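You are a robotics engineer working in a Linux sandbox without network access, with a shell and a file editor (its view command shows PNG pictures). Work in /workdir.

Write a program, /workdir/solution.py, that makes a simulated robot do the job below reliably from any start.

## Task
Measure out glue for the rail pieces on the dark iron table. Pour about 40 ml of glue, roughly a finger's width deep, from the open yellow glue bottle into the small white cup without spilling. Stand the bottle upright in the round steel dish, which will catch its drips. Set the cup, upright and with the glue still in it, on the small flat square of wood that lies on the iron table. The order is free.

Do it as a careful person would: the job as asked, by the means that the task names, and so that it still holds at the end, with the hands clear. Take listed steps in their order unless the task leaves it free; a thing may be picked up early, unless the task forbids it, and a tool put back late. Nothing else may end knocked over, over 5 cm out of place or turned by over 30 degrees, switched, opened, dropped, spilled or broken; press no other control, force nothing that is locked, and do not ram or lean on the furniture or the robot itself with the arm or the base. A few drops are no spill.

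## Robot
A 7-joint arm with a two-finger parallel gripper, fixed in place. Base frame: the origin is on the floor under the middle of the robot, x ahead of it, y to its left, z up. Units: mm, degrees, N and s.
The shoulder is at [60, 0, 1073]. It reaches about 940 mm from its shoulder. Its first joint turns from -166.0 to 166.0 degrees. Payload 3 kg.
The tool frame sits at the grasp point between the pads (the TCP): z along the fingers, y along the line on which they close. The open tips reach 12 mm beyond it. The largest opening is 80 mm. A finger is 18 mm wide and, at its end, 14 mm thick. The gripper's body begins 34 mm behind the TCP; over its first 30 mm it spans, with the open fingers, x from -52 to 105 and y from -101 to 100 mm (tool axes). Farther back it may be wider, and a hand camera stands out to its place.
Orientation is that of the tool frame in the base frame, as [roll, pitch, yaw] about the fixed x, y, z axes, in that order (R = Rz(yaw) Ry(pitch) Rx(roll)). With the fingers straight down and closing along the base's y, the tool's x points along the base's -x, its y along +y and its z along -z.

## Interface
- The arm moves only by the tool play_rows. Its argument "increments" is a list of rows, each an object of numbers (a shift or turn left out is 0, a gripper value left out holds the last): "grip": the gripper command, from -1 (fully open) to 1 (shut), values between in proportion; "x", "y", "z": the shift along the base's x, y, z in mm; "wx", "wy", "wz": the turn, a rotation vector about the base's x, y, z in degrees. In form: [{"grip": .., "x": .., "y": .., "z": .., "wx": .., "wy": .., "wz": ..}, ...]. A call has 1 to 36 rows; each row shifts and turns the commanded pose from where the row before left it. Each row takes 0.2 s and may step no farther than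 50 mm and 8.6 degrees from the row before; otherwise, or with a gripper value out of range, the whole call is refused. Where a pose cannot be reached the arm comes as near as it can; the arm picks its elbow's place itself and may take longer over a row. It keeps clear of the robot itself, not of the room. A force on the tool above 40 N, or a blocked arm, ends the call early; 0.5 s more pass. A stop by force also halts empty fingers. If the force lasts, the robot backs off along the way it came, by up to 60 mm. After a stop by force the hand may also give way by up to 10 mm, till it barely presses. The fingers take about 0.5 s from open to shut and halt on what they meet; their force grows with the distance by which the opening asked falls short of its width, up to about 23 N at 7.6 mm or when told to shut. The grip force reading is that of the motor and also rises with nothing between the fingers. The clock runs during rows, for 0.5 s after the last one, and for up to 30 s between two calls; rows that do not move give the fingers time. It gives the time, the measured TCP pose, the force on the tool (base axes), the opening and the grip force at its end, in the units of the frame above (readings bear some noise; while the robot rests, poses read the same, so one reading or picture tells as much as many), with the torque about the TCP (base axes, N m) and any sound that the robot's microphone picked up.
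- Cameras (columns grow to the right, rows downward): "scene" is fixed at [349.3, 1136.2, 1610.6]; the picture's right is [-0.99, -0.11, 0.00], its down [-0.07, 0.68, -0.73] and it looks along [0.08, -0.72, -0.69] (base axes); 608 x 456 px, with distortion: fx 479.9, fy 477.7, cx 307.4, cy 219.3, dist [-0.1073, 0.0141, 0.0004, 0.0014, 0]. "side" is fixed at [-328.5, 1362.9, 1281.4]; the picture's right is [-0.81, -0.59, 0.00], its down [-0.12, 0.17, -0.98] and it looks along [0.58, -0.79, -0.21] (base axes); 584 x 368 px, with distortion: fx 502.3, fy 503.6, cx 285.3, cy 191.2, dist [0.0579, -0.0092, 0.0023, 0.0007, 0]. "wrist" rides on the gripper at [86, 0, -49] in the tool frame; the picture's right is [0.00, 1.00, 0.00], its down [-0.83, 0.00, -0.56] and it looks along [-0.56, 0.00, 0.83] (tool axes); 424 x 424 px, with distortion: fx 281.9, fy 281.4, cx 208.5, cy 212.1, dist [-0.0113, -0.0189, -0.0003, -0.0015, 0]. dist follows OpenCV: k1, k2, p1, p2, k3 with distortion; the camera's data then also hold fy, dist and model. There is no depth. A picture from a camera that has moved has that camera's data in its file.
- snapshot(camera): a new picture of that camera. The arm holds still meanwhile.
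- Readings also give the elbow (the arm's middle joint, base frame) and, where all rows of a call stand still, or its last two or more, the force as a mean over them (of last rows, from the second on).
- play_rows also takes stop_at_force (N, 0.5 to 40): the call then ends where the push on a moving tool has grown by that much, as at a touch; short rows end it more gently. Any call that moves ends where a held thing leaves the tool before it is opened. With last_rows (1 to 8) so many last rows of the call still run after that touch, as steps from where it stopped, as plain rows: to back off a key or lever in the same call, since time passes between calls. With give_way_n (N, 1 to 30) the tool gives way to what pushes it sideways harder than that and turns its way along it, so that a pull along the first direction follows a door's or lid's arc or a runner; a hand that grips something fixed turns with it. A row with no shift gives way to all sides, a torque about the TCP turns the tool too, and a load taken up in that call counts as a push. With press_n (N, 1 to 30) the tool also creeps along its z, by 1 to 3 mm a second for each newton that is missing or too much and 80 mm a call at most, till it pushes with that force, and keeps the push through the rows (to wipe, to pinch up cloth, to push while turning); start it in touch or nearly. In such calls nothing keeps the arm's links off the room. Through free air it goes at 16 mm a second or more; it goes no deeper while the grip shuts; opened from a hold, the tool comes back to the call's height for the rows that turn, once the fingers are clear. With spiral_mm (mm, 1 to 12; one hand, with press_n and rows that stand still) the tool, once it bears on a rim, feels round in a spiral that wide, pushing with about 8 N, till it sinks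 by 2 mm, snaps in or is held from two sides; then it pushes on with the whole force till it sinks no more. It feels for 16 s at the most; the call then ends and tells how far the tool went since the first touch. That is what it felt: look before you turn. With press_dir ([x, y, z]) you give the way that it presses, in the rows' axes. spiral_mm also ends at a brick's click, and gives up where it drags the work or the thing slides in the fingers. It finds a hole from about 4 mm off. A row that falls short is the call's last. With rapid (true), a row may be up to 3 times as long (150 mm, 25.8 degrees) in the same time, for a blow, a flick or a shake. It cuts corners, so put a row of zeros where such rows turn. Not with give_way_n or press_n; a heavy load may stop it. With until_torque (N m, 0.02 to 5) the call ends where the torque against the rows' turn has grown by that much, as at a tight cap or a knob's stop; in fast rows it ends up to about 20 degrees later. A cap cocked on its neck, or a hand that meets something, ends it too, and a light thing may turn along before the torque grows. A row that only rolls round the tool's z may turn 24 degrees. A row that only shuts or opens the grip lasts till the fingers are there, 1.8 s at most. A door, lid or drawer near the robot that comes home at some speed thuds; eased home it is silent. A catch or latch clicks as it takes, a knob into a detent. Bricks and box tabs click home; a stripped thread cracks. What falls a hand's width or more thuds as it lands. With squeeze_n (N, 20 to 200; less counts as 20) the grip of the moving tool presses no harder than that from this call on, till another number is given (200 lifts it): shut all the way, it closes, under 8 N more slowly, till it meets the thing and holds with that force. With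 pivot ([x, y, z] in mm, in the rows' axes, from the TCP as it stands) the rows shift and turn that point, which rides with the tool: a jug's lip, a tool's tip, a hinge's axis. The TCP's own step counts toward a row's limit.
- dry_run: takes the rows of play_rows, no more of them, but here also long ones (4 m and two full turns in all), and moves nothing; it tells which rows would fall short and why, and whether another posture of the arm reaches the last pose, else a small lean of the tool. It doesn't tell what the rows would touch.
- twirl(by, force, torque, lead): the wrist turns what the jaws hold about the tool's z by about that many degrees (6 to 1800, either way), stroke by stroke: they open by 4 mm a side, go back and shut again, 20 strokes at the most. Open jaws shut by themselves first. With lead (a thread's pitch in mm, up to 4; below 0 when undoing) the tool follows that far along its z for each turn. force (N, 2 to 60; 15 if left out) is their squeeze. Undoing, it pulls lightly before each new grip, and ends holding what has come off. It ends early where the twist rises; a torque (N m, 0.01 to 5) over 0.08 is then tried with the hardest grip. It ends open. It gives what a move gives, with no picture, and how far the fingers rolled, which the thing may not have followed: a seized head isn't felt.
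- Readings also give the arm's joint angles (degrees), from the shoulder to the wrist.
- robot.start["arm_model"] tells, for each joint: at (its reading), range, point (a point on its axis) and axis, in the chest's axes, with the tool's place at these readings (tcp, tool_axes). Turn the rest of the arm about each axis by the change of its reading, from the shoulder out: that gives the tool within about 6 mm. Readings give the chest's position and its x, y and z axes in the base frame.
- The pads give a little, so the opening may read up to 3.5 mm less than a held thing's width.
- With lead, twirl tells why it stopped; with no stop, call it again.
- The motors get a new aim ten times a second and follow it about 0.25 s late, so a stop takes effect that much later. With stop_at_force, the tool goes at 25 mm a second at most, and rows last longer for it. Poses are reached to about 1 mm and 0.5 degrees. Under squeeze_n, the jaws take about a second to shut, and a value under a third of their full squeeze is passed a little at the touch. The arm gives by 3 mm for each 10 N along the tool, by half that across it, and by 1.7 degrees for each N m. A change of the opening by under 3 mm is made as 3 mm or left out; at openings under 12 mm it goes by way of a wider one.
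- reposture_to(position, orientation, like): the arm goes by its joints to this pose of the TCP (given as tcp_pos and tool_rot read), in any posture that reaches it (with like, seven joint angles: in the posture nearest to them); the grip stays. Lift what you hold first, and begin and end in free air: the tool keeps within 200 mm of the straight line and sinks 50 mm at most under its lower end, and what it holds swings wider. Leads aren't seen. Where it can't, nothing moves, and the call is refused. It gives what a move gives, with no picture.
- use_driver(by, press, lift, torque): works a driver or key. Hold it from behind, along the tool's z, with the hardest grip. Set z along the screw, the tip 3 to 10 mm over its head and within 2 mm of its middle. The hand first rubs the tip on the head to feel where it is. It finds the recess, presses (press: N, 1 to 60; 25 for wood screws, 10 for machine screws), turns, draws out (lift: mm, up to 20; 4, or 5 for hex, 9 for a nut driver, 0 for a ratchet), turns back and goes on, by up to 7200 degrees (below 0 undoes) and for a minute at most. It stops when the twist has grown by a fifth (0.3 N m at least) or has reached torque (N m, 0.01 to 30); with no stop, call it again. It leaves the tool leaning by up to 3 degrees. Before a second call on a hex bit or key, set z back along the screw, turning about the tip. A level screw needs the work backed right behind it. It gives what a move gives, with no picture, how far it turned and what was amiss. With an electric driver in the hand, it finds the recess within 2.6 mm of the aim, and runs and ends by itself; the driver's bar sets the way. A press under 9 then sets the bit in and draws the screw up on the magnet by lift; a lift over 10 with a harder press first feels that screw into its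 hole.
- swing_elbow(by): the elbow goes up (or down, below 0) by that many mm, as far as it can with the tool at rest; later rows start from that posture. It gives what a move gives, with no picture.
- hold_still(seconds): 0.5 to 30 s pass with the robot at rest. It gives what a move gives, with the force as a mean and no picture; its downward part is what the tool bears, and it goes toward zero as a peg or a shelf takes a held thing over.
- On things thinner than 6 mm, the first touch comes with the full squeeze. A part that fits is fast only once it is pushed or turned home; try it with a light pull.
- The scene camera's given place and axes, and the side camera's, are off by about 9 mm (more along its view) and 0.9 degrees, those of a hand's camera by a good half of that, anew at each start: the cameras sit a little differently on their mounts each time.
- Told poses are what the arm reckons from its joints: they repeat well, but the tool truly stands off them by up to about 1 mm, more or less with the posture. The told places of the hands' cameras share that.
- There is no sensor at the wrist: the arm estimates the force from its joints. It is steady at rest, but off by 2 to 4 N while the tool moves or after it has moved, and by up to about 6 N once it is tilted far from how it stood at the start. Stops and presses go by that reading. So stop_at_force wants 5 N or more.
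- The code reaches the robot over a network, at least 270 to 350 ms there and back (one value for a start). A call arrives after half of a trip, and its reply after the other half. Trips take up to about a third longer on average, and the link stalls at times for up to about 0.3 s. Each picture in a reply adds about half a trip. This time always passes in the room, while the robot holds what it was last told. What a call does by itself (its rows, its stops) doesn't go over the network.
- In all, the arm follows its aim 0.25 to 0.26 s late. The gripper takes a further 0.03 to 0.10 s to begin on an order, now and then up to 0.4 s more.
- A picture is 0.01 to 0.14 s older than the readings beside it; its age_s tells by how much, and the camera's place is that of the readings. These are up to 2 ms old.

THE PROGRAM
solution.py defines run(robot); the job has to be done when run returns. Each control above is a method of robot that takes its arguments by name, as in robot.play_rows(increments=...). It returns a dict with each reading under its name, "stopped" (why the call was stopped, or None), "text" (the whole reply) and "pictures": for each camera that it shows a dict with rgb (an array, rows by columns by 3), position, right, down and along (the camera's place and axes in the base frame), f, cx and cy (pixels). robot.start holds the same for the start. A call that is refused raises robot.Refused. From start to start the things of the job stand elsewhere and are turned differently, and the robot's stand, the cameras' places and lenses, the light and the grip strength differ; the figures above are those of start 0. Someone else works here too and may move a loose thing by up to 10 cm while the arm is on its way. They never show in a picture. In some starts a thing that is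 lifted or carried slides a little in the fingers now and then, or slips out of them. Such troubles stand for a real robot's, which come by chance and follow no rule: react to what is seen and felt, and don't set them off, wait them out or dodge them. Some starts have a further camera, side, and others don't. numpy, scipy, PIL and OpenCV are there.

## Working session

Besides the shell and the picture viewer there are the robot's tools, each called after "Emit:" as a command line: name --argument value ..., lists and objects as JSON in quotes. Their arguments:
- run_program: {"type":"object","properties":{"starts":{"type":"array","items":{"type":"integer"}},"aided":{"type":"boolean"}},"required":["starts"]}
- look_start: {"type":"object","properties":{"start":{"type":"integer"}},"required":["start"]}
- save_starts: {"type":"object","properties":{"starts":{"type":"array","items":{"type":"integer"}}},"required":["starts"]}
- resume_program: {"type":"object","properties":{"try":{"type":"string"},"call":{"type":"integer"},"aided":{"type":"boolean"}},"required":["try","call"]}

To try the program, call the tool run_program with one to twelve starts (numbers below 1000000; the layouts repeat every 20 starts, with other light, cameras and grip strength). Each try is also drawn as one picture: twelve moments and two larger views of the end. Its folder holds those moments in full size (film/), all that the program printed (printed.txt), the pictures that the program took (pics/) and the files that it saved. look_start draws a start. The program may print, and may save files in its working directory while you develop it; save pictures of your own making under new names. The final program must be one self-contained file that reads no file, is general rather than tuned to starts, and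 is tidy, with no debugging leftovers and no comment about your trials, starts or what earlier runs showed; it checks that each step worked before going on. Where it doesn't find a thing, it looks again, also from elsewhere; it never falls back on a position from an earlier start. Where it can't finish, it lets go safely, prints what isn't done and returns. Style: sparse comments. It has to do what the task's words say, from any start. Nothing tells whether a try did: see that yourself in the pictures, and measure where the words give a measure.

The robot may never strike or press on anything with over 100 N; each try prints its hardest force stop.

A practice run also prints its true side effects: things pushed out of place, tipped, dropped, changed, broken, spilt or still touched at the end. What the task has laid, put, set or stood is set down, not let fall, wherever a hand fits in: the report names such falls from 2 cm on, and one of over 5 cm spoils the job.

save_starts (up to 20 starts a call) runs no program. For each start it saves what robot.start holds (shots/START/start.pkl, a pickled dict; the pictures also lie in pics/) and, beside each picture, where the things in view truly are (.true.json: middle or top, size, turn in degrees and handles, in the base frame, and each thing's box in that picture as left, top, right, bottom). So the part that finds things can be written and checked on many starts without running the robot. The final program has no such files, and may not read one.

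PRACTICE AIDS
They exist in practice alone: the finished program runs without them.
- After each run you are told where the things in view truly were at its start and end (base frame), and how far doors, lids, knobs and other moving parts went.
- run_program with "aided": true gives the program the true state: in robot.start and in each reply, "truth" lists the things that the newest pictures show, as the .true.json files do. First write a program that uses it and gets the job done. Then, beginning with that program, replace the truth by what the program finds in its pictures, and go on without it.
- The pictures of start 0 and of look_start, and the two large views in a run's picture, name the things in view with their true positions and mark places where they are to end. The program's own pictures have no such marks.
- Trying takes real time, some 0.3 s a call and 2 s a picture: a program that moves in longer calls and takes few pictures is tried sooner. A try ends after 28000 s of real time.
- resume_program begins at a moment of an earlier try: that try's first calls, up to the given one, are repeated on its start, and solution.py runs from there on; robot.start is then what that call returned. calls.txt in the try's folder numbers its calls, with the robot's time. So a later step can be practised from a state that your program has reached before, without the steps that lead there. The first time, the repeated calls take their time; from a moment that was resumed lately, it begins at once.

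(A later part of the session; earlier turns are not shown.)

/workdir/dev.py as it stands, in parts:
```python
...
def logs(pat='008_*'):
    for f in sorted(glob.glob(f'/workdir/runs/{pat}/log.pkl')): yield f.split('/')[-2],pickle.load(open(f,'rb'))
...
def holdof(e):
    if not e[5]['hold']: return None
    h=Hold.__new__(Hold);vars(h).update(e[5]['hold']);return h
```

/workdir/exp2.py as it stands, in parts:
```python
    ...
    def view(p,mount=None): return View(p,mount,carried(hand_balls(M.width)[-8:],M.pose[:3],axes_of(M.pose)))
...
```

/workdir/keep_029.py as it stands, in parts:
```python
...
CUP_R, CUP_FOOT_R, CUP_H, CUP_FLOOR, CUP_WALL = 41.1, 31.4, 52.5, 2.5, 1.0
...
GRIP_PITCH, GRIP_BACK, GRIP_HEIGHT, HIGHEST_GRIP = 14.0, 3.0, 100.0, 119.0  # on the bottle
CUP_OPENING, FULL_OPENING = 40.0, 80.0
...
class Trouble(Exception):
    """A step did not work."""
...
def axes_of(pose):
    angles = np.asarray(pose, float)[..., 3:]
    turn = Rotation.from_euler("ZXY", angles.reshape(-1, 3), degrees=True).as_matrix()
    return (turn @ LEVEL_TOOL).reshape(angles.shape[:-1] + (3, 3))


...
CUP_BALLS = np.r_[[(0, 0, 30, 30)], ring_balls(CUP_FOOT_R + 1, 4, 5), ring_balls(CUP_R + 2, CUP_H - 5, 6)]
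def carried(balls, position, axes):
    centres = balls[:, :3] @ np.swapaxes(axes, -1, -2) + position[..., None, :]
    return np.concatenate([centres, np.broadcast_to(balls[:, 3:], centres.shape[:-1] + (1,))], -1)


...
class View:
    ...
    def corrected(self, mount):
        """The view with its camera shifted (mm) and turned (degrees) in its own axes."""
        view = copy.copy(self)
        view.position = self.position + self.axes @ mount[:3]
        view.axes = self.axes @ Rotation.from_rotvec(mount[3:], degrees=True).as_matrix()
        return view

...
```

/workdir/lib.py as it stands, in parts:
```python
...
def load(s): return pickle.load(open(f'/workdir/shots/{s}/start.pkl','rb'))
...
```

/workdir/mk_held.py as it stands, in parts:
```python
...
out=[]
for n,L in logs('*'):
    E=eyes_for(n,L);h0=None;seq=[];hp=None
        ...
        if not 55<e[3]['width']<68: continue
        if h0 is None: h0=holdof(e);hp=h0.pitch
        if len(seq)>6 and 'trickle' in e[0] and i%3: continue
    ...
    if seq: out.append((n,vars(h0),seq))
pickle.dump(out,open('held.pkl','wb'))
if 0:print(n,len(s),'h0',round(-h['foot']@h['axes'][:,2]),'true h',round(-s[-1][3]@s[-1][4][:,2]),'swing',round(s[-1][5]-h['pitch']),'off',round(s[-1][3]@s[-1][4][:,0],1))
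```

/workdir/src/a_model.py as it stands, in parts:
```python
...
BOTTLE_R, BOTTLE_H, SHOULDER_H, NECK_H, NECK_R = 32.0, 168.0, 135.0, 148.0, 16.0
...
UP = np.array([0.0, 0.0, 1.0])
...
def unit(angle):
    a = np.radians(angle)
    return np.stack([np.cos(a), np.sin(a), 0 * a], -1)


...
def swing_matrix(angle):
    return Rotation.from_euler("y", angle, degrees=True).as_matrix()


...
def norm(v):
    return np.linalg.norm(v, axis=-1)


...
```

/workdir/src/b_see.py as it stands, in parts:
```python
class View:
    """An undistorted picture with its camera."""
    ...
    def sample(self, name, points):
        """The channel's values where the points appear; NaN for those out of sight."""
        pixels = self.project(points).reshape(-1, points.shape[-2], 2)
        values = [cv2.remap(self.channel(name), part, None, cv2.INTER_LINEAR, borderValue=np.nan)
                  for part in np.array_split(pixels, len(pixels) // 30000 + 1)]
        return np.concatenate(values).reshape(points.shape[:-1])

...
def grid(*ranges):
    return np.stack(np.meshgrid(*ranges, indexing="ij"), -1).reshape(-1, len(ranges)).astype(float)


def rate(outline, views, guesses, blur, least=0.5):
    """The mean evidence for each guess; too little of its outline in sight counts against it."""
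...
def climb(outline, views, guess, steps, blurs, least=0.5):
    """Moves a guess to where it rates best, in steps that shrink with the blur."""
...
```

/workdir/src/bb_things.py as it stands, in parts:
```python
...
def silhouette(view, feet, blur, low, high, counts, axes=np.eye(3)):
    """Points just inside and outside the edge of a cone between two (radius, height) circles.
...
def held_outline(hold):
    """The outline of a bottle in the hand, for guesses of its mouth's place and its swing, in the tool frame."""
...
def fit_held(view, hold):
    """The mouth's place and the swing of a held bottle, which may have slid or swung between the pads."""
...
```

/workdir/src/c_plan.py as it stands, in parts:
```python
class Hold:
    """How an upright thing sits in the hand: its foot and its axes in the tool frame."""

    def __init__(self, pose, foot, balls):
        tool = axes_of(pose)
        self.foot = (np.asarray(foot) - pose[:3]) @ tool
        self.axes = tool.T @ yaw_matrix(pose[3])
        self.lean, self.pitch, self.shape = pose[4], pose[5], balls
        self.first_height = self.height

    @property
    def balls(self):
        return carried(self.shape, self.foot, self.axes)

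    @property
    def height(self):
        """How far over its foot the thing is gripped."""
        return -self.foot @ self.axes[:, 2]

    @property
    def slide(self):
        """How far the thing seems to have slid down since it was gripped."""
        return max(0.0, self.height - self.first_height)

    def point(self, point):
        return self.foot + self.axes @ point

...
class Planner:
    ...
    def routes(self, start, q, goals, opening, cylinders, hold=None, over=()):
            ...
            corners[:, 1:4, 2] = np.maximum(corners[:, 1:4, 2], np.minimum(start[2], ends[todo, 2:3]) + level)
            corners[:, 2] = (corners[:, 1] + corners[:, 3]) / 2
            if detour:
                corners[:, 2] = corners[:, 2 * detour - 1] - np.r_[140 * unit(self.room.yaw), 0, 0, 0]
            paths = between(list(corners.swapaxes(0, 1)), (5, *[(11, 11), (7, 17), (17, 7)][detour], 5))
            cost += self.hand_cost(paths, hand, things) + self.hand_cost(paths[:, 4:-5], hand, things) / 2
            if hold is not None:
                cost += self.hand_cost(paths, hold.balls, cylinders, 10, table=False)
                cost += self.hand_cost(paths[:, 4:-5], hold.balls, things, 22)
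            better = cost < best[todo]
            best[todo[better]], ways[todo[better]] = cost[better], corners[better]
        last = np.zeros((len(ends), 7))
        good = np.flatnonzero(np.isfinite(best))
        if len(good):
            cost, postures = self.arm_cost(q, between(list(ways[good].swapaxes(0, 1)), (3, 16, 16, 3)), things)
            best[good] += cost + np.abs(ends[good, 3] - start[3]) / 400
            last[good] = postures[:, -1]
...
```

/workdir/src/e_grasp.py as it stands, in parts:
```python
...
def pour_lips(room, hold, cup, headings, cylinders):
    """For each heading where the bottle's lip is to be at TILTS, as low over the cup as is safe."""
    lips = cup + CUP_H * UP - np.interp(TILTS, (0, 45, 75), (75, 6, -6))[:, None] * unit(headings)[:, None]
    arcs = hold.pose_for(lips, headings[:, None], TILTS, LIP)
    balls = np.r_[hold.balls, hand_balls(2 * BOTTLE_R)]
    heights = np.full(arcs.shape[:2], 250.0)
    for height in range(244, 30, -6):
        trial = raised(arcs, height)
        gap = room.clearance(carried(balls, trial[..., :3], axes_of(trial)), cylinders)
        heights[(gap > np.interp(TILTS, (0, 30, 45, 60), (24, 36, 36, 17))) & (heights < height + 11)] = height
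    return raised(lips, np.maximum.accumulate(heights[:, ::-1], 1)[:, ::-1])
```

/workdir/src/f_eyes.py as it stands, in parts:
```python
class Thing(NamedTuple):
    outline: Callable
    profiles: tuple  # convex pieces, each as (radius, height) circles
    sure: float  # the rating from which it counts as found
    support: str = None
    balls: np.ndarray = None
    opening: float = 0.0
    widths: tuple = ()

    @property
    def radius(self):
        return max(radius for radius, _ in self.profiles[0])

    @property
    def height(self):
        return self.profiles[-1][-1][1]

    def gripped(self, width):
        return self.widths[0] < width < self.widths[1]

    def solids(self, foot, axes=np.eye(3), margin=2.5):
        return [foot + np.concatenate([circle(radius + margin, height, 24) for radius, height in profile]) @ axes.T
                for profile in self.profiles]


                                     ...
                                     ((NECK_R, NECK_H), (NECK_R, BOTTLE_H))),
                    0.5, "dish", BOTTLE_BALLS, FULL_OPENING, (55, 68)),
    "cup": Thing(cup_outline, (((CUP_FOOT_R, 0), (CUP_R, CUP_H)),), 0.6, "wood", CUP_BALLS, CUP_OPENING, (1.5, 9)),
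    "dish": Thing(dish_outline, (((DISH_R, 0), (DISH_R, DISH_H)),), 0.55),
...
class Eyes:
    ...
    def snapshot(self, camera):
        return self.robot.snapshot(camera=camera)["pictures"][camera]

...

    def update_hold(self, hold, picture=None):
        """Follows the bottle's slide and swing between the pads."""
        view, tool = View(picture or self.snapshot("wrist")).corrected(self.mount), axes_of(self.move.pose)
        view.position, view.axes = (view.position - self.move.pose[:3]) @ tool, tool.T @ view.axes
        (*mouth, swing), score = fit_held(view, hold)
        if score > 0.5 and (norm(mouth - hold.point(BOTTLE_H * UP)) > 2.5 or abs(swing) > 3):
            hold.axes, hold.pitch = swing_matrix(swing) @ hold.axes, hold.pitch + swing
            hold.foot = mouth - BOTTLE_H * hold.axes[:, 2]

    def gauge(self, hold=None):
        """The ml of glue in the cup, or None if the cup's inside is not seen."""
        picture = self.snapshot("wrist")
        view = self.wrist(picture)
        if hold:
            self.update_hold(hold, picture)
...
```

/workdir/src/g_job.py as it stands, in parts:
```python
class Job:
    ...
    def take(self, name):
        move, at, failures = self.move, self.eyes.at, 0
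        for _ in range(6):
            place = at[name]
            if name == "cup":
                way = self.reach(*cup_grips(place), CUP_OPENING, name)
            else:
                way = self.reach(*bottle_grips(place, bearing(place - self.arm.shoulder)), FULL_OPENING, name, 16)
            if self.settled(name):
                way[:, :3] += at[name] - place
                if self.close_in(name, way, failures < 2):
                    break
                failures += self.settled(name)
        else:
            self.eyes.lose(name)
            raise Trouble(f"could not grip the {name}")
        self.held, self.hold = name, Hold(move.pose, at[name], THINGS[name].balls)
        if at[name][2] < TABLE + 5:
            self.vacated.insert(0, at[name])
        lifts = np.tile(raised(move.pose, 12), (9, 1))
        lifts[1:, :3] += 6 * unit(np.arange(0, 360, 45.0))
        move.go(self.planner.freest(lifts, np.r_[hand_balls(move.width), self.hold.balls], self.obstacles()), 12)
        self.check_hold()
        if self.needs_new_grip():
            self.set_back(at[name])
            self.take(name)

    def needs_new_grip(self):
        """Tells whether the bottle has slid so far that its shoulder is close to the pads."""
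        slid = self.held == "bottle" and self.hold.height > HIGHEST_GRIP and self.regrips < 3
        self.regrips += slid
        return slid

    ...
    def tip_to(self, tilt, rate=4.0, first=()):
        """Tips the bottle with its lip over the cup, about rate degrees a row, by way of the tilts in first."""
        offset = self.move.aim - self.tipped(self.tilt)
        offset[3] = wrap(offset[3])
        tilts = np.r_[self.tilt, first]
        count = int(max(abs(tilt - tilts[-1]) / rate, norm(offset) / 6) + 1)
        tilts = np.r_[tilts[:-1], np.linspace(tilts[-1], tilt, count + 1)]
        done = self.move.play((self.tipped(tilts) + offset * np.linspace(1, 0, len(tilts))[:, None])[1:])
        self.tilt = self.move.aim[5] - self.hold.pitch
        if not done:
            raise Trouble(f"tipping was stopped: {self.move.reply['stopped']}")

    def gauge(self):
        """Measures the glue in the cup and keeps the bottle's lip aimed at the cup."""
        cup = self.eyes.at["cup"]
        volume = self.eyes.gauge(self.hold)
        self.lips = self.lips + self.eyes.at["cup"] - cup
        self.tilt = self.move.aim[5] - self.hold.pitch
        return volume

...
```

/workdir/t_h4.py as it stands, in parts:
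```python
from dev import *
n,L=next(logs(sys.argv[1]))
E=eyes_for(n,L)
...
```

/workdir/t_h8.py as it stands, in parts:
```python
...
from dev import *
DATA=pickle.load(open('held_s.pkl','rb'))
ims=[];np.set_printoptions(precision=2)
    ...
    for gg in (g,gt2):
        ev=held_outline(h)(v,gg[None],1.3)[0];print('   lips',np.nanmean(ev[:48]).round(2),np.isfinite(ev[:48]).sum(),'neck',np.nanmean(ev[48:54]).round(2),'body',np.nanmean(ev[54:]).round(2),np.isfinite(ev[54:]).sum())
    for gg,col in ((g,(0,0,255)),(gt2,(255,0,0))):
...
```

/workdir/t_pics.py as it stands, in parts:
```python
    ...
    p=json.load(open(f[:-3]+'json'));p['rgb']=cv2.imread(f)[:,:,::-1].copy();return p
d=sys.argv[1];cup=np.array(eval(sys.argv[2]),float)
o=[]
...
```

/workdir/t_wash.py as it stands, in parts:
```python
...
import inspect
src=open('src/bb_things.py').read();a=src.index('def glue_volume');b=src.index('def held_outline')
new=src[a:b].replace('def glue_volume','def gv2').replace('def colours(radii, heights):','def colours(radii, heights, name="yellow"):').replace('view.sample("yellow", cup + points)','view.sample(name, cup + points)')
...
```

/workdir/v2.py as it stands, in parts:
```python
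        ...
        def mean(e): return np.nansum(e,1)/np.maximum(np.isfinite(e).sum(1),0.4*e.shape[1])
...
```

View /workdir/h5.png

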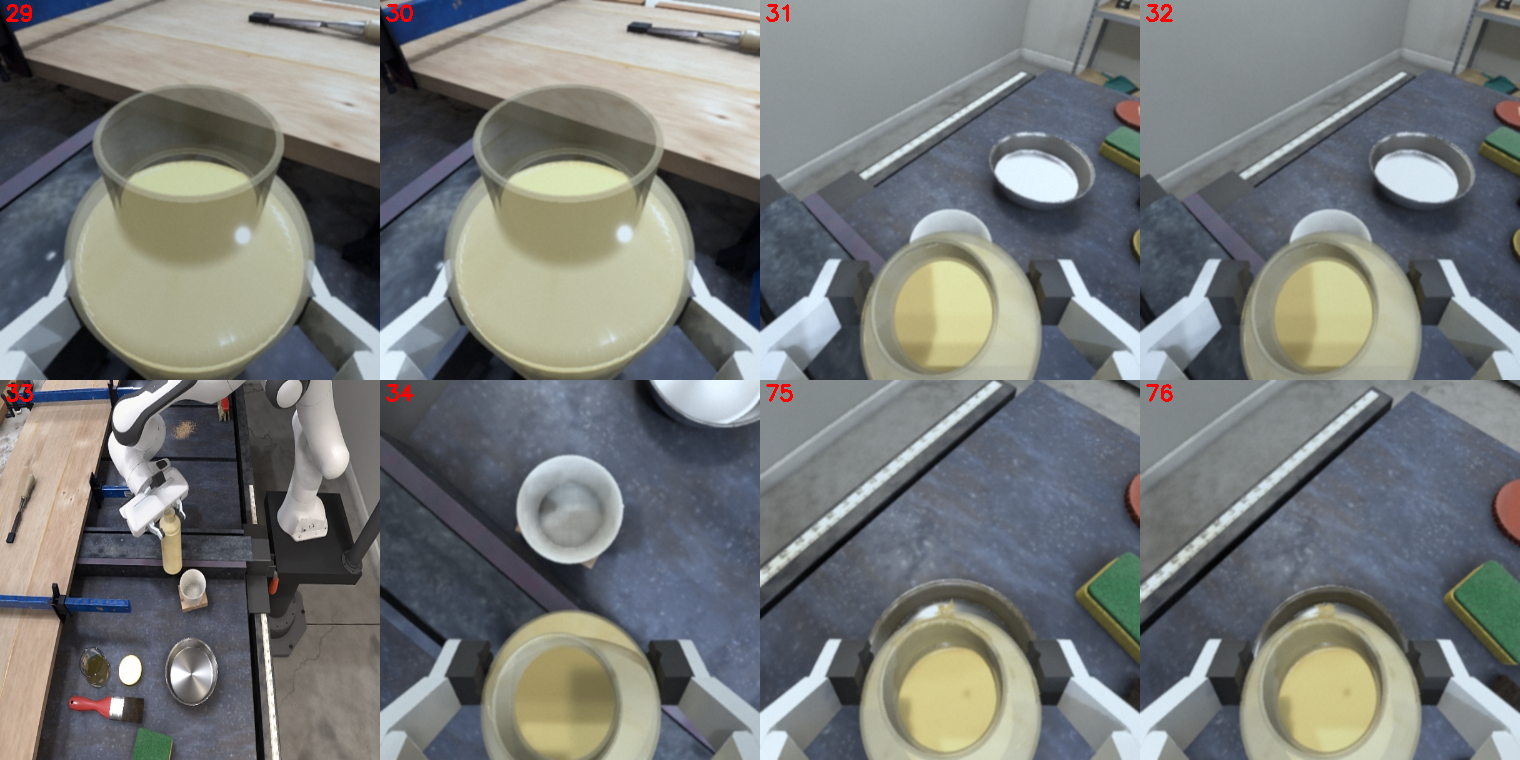

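```bash
cd /workdir && python - <<'EOF'
s=open('mk_held.py').read()
s=s.replace("logs('*')","logs(sys.argv[1])").replace("'held.pkl'","sys.argv[2]").replace("h0=holdof(e);","h0=holdof(e);h0.first_height=h0.height;")
open('mk_held.py','w').write(s)
EOF
python mk_held.py '028_*' held_28.pkl; cat > t_h9.py <<'EOF'
from dev import *
DATA=pickle.load(open('held_28.pkl','rb'))
def mk(d): h=Hold.__new__(Hold);vars(h).update(d);return h
def fit2(view, hold):
    slide, ahead, aside, swing = grid(np.arange(-45, 5, 1.5), np.arange(-4.8, 6.1, 1.2), np.arange(-3.6,3.7,1.2),
                                      np.arange(-5, 21, 2.5)).T
    mouths = hold.point(BOTTLE_H * UP) + np.c_[ahead, aside, slide] @ hold.axes.T
    guesses = np.c_[(swing_matrix(swing) @ mouths[..., None])[..., 0], swing]
    scores = rate(held_outline(hold), [view], guesses, 2.5, 0.3)
    return max((climb(held_outline(hold), [view], guess, (0.7, 0.5, 0.7, 2), (2.5, 1.3), 0.3)
                for guess in guesses[np.argsort(-scores)[:18:6]]), key=lambda item: item[1])
for n,h0,seq in DATA:
    if n!='028_start114' or len(seq)<5: continue
    for i,tag,vv,foot,ax,hp,_ in seq:
        v=View.__new__(View);vars(v).update(vv);v.channels={};v.seen=np.pad(np.ones((420,420),np.uint8),2);h=mk(h0)
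        g,s=fit_held(v,h);g2,s2=fit2(v,h)
        pr=0.005 * norm(g2[:3] - h.point(BOTTLE_H * UP)) + 0.004 * np.abs(g2[3])
        print(i,g,round(s,2),'wide',g2,round(s2,2),round(s2+pr,2),'true',foot+168*ax[:,2],round(hp-h.pitch))
EOF
python t_h9.py
```

```text
30 [ 67.1   0.3 -11.7   0.9] 0.77 wide [ 67.1   0.3 -11.7   0.9] 0.77 0.78 true [ 66.4  -0.5 -10.2] 0
31 [ 64.6  -0.3 -30.2  13.4] 0.5 wide [ 62.1   2.3 -35.7  19.2] 0.52 0.71 true [31.3  5.9  8.8] -9
34 [ 64.2   0.9 -20.3   5. ] 0.36 wide [ 64.   -2.7 -29.1   9.9] 0.41 0.53 true [ 22.8   4.8 -19.5] 15
35 [ 67.8   0.1 -29.8  11.6] 0.43 wide [ 64.8  -2.3 -28.    9.2] 0.42 0.53 true [ 22.8   4.8 -19.5] 15
36 [ 66.7  -0.1 -28.6  11.7] 0.41 wide [ 64.5  -2.4 -28.4  11.7] 0.41 0.53 true [ 22.9   4.5 -19.4] 15
37 [ 67.5   2.8 -24.1   7.5] 0.41 wide [ 67.5   2.8 -24.1   7.5] 0.41 0.5 true [ 24.4   4.7 -18.8] 12
38 [ 62.9   1.2 -18.7   5. ] 0.39 wide [ 62.9   1.2 -18.7   5. ] 0.39 0.45 true [ 24.8   3.9 -17. ] 10
39 [ 65.6  -1.3 -19.1  -0. ] 0.39 wide [ 50.6  -5.9 -22.4  10. ] 0.4 0.53 true [ 25.    4.1 -16.6] 9
42 [ 68.2  -0.1 -13.   -0.9] 0.41 wide [ 52.3  -0.2 -34.9  17.5] 0.4 0.6 true [ 24.3   3.6 -16.1] 8
45 [ 42.8  -1.5 -13.7   7.5] 0.35 wide [ 53.3  -0.  -33.6  20. ] 0.51 0.71 true [ 25.    3.7 -15.7] 9
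48 [ 54.2  -0.8 -35.   19.9] 0.48 wide [ 54.1  -0.8 -34.9  20. ] 0.49 0.7 true [ 23.8   3.9 -18.1] 11
51 [ 54.3   0.6 -33.   20. ] 0.5 wide [ 54.3   0.6 -32.9  20. ] 0.5 0.7 true [ 22.7   3.2 -19.5] 13
54 [ 59.   -0.5 -32.2  18.4] 0.44 wide [ 58.9  -0.7 -30.3  15. ] 0.47 0.62 true [ 22.2   3.1 -20.9] 16
57 [ 61.2  -0.4 -28.5  13.3] 0.5 wide [ 59.4  -0.2 -27.8   9.9] 0.49 0.61 true [ 21.8   3.1 -20. ] 16
60 [ 58.8   0.2 -28.8  11.6] 0.53 wide [ 58.8   0.2 -28.8  11.6] 0.53 0.66 true [ 22.2   3.3 -21. ] 16
63 [ 62.7  -1.7 -29.1  14.2] 0.57 wide [ 62.7   1.7 -27.9  12.5] 0.56 0.69 true [ 22.4   2.8 -19.3] 16
66 [ 62.1  -1.5 -27.6   8.2] 0.53 wide [ 61.2   1.9 -25.3  10. ] 0.52 0.63 true [ 22.    2.7 -20.7] 16
69 [ 62.   -1.4 -26.5   8.3] 0.5 wide [ 61.5   1.  -26.4  10.1] 0.53 0.65 true [ 22.1   3.2 -20.5] 16
72 [ 61.4  -1.5 -27.8  12.5] 0.49 wide [ 60.1  -3.4 -12.9   0.8] 0.53 0.57 true [ 21.7   2.9 -19.7] 16
73 [ 60.8  -1.2 -27.8  10.8] 0.5 wide [ 60.1  -3.5 -12.9   0.8] 0.54 0.58 true [ 21.7   2.9 -19.7] 16
74 [ 60.1  -2.5 -14.    2.5] 0.53 wide [ 60.1  -3.5 -12.9   0.9] 0.55 0.58 true [ 21.7   2.9 -19.7] 16
75 [ 38.6   1.1 -20.2  15.8] 0.47 wide [ 38.6   1.1 -20.2  15.8] 0.47 0.67 true [ 23.9   2.6 -15.9] 9
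```

```bash
cd /workdir && sed -i "s/'held_s.pkl'/os.environ.get('D','held_s.pkl')/; s/ev\[:48\]/ev[:36]/g; s/ev\[48:54\]/ev[36:40]/; s/ev\[54:\]/ev[40:]/g; s/(1.3,))/(2.5,1.3),0.3)/" t_h8.py && D=held_28.pkl python t_h8.py 028_start114:34 028_start114:48 028_start114:63 028_start114:75 2>&1 | grep -v "Warn\|ev="
```

```text
028_start114:34 fit [ 64.16   0.93 -20.34   4.97] 0.36 true [ 22.84   4.78 -19.55  14.7 ] -> [ 26.92   3.73 -25.12  15.64] 0.32
   lips 0.42 36 neck 0.41 body 0.2 14
   lips 0.33 25 neck nan body 0.31 24
028_start114:48 fit [ 54.17  -0.84 -35.04  19.93] 0.48 true [ 23.79   3.94 -18.1   11.2 ] -> [ 22.6    1.19 -16.86  12.  ] 0.36
   lips 0.48 25 neck nan body nan 0
   lips 0.17 31 neck nan body 0.6 25
028_start114:63 fit [ 62.75  -1.67 -29.09  14.2 ] 0.57 true [ 22.4    2.75 -19.26  15.7 ] -> [ 24.47   0.45 -16.62  10.57] 0.32
   lips 0.59 36 neck nan body 0.49 8
   lips 0.18 33 neck nan body 0.51 24
028_start114:75 fit [ 38.57   1.08 -20.21  15.8 ] 0.47 true [ 23.91   2.62 -15.86   8.6 ] -> [ 27.48   0.27 -15.89   7.73] 0.43
   lips 0.52 36 neck nan body 0.4 27
   lips 0.3 36 neck nan body 0.66 20
```

View /workdir/h5.png

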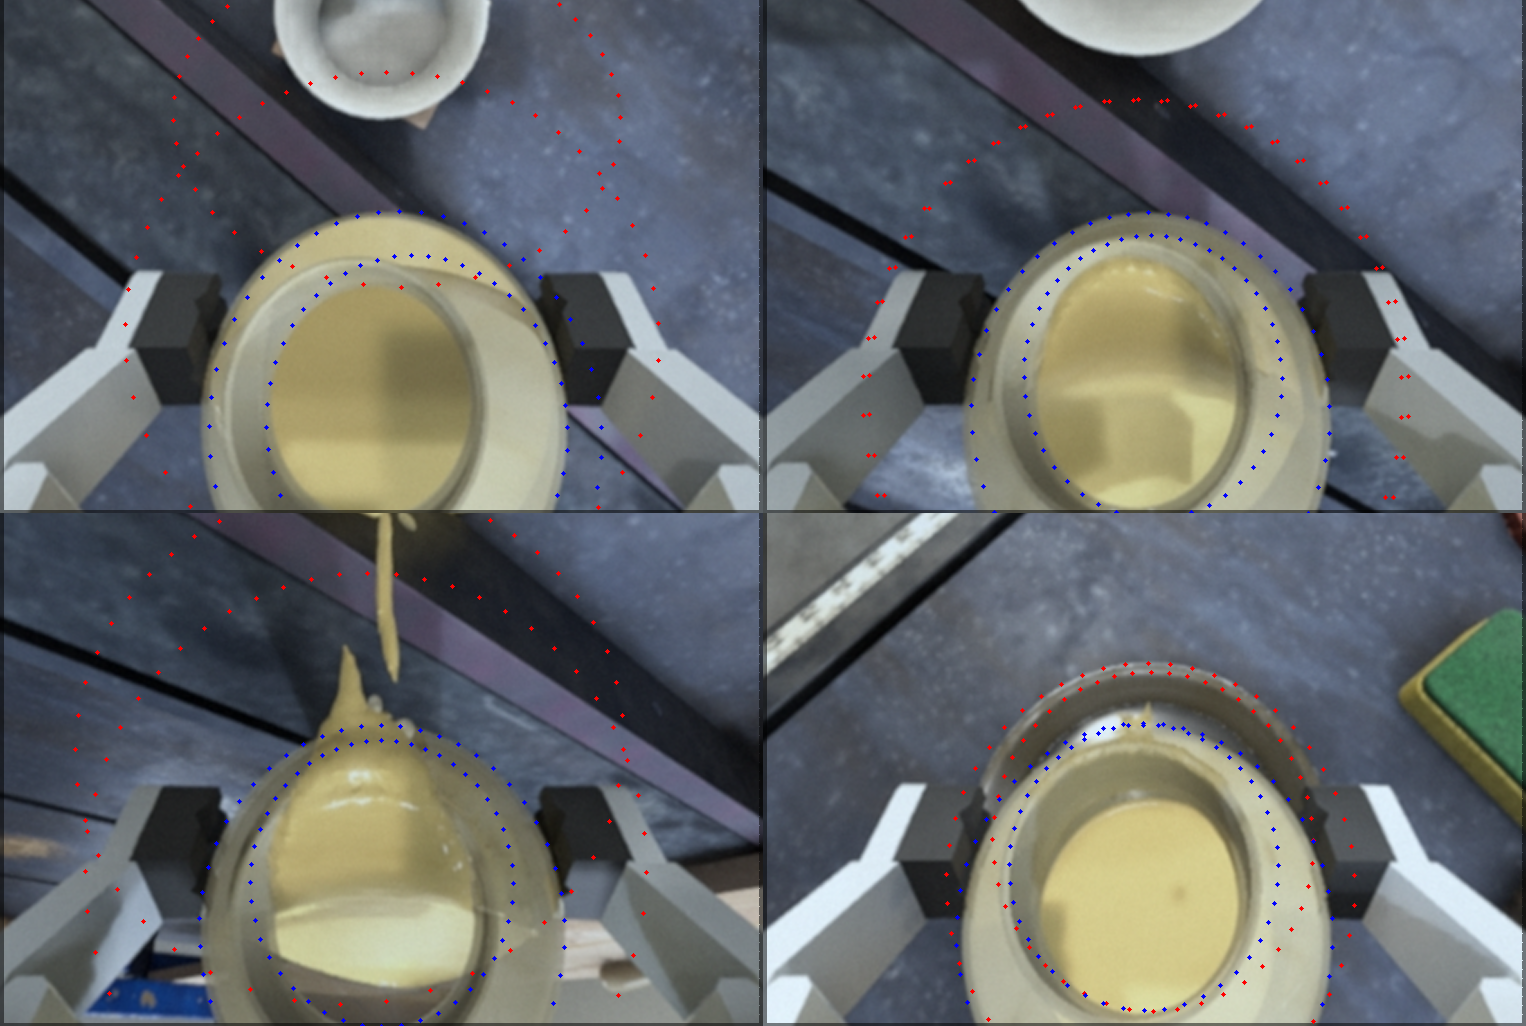

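```bash
cd /workdir && python mk_held.py '*' held.pkl; cat > t_h10.py <<'EOF'
from dev import *
DATA=pickle.load(open('held.pkl','rb'))
def mk(d): h=Hold.__new__(Hold);vars(h).update(d);return h
R=[]
for n,h0,seq in DATA:
    o=[]
    for i,tag,vv,foot,ax,hp,_ in seq:
        v=View.__new__(View);vars(v).update(vv);v.channels={};v.seen=np.pad(np.ones((420,420),np.uint8),2);h=mk(h0)
        if n=='028_start114' and 30<i<90: foot,ax=h.foot-float(sys.argv[1])*h.axes[:,2],h.axes
        b=silhouette(v,foot[None],4,(BOTTLE_R,100),(BOTTLE_R,SHOULDER_H),(0,2,36),ax)
        rays,tm=(b[0]-v.position)@ax,(foot+168*ax[:,2]-v.position)[None,None]@ax
        hid=norm(rays*tm[...,2:]/rays[...,2:]-tm)<NECK_R
        y=np.where(hid,np.nan,v.sample('yellow',b[0]))[0]
        o.append((np.isfinite(y).sum(),np.nanmedian(y),np.nanmean(np.clip(1-y/0.08,0,1))))
    o=np.array(o);R.append((np.nanmax(o[:,2]),n,o[:,0].min(),np.nanmin(o[:,1]),np.nanmax(o[:,1]),np.nanmin(o[1:,2]) if len(o)>1 else 0))
for r in sorted(R,reverse=True)[:16]: print(r[1],np.round(np.array(r[:1]+r[2:],float),2).tolist())
EOF
python t_h10.py 0 2>&1 | grep -v "Warn\|o.app"; python t_h10.py 20 2>&1 | grep 028_start114
```

```text
028_start114 [0.73, 28.0, -0.08, 0.14, 0.6]
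014_start302 [0.72, 9.0, 0.02, 0.18, 0.0]
021_start302 [0.51, 9.0, 0.02, 0.18, 0.0]
010_start15 [0.46, 8.0, 0.05, 0.18, 0.0]
028_start302 [0.41, 10.0, 0.08, 0.18, 0.0]
014_start303 [0.38, 14.0, 0.08, 0.16, 0.0]
011_start107 [0.23, 20.0, 0.08, 0.19, 0.0]
014_start317 [0.14, 18.0, 0.1, 0.19, 0.0]
014_start303 [0.12, 17.0, 0.12, 0.14, 0.0]
010_start17 [0.1, 18.0, 0.11, 0.19, 0.0]
013_start210 [0.08, 15.0, 0.13, 0.16, 0.0]
010_start13 [0.07, 20.0, 0.13, 0.18, 0.0]
026_start507 [0.06, 15.0, 0.11, 0.18, 0.0]
011_start114 [0.05, 16.0, 0.11, 0.13, 0.0]
027_start506 [0.05, 3.0, 0.09, 0.19, 0.0]
011_start104 [0.03, 17.0, 0.13, 0.2, 0.0]
028_start114 [0.37, 24.0, 0.1, 0.14, 0.26]
```

```bash
cd /workdir && grep -l "left the fingers" runs/*/out.txt runs/*/printed.txt; for f in $(grep -l "left the fingers" runs/*/out.txt); do echo $f; grep -B7 -A7 "left the fingers" $f | cut -c1-150 | head -32; done | head -120
```

```text
(no output)
```

```bash
cd /workdir && python - <<'EOF'
def sub(f,*pairs):
    s=open(f).read()
    for a,b in pairs:
        assert s.count(a)==1,(f,a,s.count(a))
        s=s.replace(a,b)
    open(f,'w').write(s)
s=open('src/bb_things.py').read()
s+='''

def bare_flanks(view, mouth, axes):
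    """How far the bottle's colour is lacking where its shoulder should hide the pads, from 0 to 1."""
    sides = (BOTTLE_R - 4) * unit(np.r_[70:111:5, 250:291:5]) + (SHOULDER_H - BOTTLE_H) * UP
    yellow, white = (view.sample(name, mouth + sides @ axes.T) for name in ("yellow", "white"))
    return np.nan_to_num(np.clip(1 - yellow / 0.08, 0, 1) * (white < np.log(200)), nan=0.5).mean()
'''
open('src/bb_things.py','w').write(s)
EOF
cat > t_h11.py <<'EOF'
from dev import *
DATA=pickle.load(open('held.pkl','rb'))
def mk(d): h=Hold.__new__(Hold);vars(h).update(d);return h
def one(k):
    n,h0,seq=DATA[k];h=mk(h0);o=[]
    for j,(i,tag,vv,foot,ax,hp,alt) in enumerate(seq):
        v=View.__new__(View);vars(v).update(vv);v.channels={};v.seen=np.pad(np.ones((420,420),np.uint8),2)
        (*mouth, swing), score = fit_held(v,h);b=bare_flanks(v,np.array(mouth),swing_matrix(swing) @ h.axes)
        if score-b/2 > .5 and (norm(mouth - h.point(BOTTLE_H * UP)) > 2.5 or abs(swing) > 3):
            h.axes, h.pitch = swing_matrix(swing) @ h.axes, h.pitch + swing
            h.foot = mouth - BOTTLE_H * h.axes[:, 2]
        o.append((i,score,b,score-b/2))
    return n,np.array(o)
from multiprocessing import Pool
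if __name__=='__main__':
    cv2.setNumThreads(1);np.set_printoptions(precision=2)
    with Pool(2) as P: R=P.map(one,range(len(DATA)),1)
    for n,o in sorted(R,key=lambda r:r[1][:,3].min())[:12]: print(n,o[o[:,3].argmin()],'max bare',o[:,2].max().round(2))
    print([o for n,o in R if n=='028_start114'][0].T)
EOF
python t_h11.py
```

```text
028_start114 [39.    0.39  1.   -0.11] max bare 1.0
028_start210 [54.    0.61  0.    0.61] max bare 0.0
027_start608 [60.    0.63  0.    0.63] max bare 0.0
010_start10 [54.    0.65  0.    0.65] max bare 0.0
014_start307 [96.    0.65  0.    0.65] max bare 0.0
013_start210 [63.    0.66  0.    0.66] max bare 0.0
014_start304 [69.    0.69  0.    0.69] max bare 0.02
021_start304 [57.    0.69  0.    0.69] max bare 0.0
027_start611 [60.    0.69  0.    0.69] max bare 0.02
014_start303 [56.   0.7  0.   0.7] max bare 0.0
013_start211 [72.   0.7  0.   0.7] max bare 0.0
010_start13 [60.    0.71  0.    0.71] max bare 0.0
[[30.   31.   34.   35.   36.   37.   38.   39.   42.   45.   48.   51.   54.   57.   60.   63.   66.   69.   72.   73.   74.   75.  ]
 [ 0.77  0.5   0.36  0.43  0.41  0.41  0.39  0.39  0.41  0.35  0.48  0.5   0.44  0.5   0.53  0.57  0.53  0.5   0.49  0.5   0.53  0.47]
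 [ 0.    0.59  0.94  0.99  0.99  1.    1.    1.    0.94  0.51  0.94  0.95  0.96  0.99  1.    1.    0.98  0.83  0.87  0.85  0.86  0.39]
 [ 0.77  0.2  -0.11 -0.06 -0.09 -0.09 -0.11 -0.11 -0.06  0.1   0.01  0.02 -0.04  0.01  0.03  0.07  0.04  0.08  0.06  0.07  0.1   0.27]]
```

```bash
cd /workdir && rm -f held.pkl && python - <<'EOF'
def sub(f,*pairs):
    s=open(f).read()
    for a,b in pairs:
        assert s.count(a)==1,(f,a,s.count(a))
        s=s.replace(a,b)
    open(f,'w').write(s)
s=open('src/f_eyes.py').read()
i=s.index('    def update_hold');j=s.index('    def gauge')
s=s[:i]+'''    def update_hold(self, hold, picture=None):
        """Follows the bottle's slide and swing between the pads; out of their reach it hangs by its shoulder."""
        if hold.dangling:
            return
        view, tool = View(picture or self.snapshot("wrist")).corrected(self.mount), axes_of(self.move.pose)
        view.position, view.axes = (view.position - self.move.pose[:3]) @ tool, tool.T @ view.axes
        guess, score = fit_held(view, hold)
        mouth, swing, axes = guess[:3], guess[3], swing_matrix(guess[3]) @ hold.axes
        if score - bare_flanks(view, mouth, axes) / 2 < 0.42:
            hold.foot = hold.point((hold.height - SHOULDER_H - 2) * UP)
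        elif score > 0.5 and (norm(mouth - hold.point(BOTTLE_H * UP)) > 2.5 or abs(swing) > 3):
            hold.foot, hold.axes, hold.pitch = mouth - BOTTLE_H * axes[:, 2], axes, hold.pitch + swing

'''+s[j:]
s=s.replace('''"""Follows the bottle's slide and swing between the pads; out of their reach it hangs by its shoulder."""''','''"""Follows the bottle's slide and swing between the pads. If it is not seen there, it has slid all the way."""''')
open('src/f_eyes.py','w').write(s)
sub('src/f_eyes.py',
('''    widths: tuple = ()
''','''    widths: tuple = ()
    berth: float = 0.0  # the gap wanted round it while it is carried
'''),
('''FULL_OPENING, (55, 68)),''','''FULL_OPENING, (55, 68), 45),'''),
('''    "cup": Thing(cup_outline, (((CUP_FOOT_R, 0), (CUP_R, CUP_H)),), 0.6, "wood", CUP_BALLS, CUP_OPENING, (1.5, 9)),''',
'''    "cup": Thing(cup_outline, (((CUP_FOOT_R, 0), (CUP_R, CUP_H)),), 0.6, "wood", CUP_BALLS, CUP_OPENING, (1.5, 9), 22),'''))
sub('src/c_plan.py',
('def __init__(self, pose, foot, balls):','def __init__(self, pose, foot, thing):'),
('self.lean, self.pitch, self.shape = pose[4], pose[5], balls','self.lean, self.pitch, self.thing = pose[4], pose[5], thing'),
('carried(self.shape,','carried(self.thing.balls,'),
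('hold.balls, things, 22)','hold.balls, things, hold.thing.berth)'),
('''    def point(self, point):''','''    @property
    def dangling(self):
        """Whether the bottle hangs by the edge of its shoulder."""
        return self.height > SHOULDER_H - 5

    def point(self, point):'''))
sub('src/e_grasp.py',('(24, 36, 36, 17)','(42, 36, 36, 17)'))
sub('src/g_job.py',
('THINGS[name].balls)','THINGS[name])'),
('''        slid = self.held == "bottle" and self.hold.height > HIGHEST_GRIP and self.regrips < 3
''','''        slid = self.hold.height > HIGHEST_GRIP and self.regrips < (8 if self.hold.dangling else 3)
'''),
('''        self.tilt = self.move.aim[5] - self.hold.pitch
        return volume
''','''        self.tilt = self.move.aim[5] - self.hold.pitch
        if self.hold.dangling:
            raise Trouble("the bottle has slid in the fingers")
        return volume
'''))
EOF
cat src/*.py > keep_029.py; awk 'length>120' keep_029.py; python -m pyflakes keep_029.py 2>/dev/null; sed -n '/    def pour(self)/,/    def short_of_glue/p' src/g_job.py | head -30
```

```text
    def pour(self):
        if self.held != "bottle":
            self.take("bottle")
        for _ in range(4):
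            self.go_to_pour()
            if self.needs_new_grip():
                return self.put_aside()
            if self.settled("cup"):
                break
        else:
            raise Trouble("the cup does not stay in one place")
        self.tip_to(DRY_TILT)
        self.poured = max(self.poured, self.gauge() or 0)
        while self.short_of_glue():
            if np.isfinite(self.wet_tilt):
                self.tip_to(self.wet_tilt - 2, 3)
            self.trickle()
            self.pours += 1
            self.move.wait(3)
            self.poured = resting_volume(self.gauge) or self.poured
        self.tip_to(0)

    def trickle(self):
        """Tips the bottle further, step by step, until enough glue is on its way, and then back.

        The level in the cup can lag behind, so a running bottle is also reckoned to add some glue at each step.
        """
        before, blind = self.poured, 0
        while self.tilt < TILTS[-1]:
            volume = self.gauge()
```

```bash
cd /workdir && grep -A60 " trickle" runs/028_start210/out.txt | awk '$3!="0.0"' | cut -c1-100 | head -50; cat src/*.py z_log.py > solution.py && rm -rf runs/*/pics && python -c "import solution"
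```

```text
97.3 trickle [ 521.  113. 1000.  -60.   -1.   63.] 61.6 37.3
   97.3 50.0 -1.0
   99.7 52.0 -1.0
   124.1 74.3 1.6
   125.8 75.5 5.0
   127.5 76.6 9.1
   129.2 77.7 14.8
   131.0 78.7 15.0
   132.7 79.7 21.0
   134.4 80.7 29.2
   141.7 70.7 45.5
   141.7 70.7 45.5
   141.7 70.7 42.9
148.3 put bottle [ 505.  136. 1058.  -60.   -1.   14.] 61.9 37.4
148.3 hover dish [ 505.  136. 1058.  -60.   -1.   14.] 61.9 37.4
   hold [-98.3  -1.1  35.7] 18.0
155.2 set_down dish [ 720.  114. 1028.  -60.   -1.   14.] 61.9 37.3
   rev {} c[0. 1. 0.] d[ 1.  2. -0.] w[ 1.  0. -0.]
   rev {} c[0. 1. 0.] d[ 1.  2. -0.] w[ 1.  0. -0.]
   stop 165.2 stopped in row 18: the force on the tool changed by as much  [719.5, 114.7, 979.5] 61.
   rev {} c[0. 1. 0.] d[ 1.  2. -0.] w[ 1.  0. -0.]
   rev {'b': 3} b[ 0.  0. -0.] c[0. 1. 0.] d[ 1.  2. -0.] w[ 1.  0. -0.]
170.2 inspect bottle [ 707.  138. 1073.  -60.   -1.   18.] 79.8 0.1
   rev {'b': 4} b[ 3. -2. -0.] c[0. 1. 0.] d[ 1.  2. -0.] w[ 1.  0. -0.]
173.3 inspect cup [ 660.  216. 1138.  -60.    0.   34.] 79.8 0.0
   rev {'c': 1} b[ 3. -2. -0.] c[1. 1. 0.] d[ 1.  2. -0.] w[ 1.  0. -0.]
   176.9 0.0 43.7
   176.9 0.0 42.9
   176.9 0.0 42.9
Done, with about 48 ml in the cup.
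```

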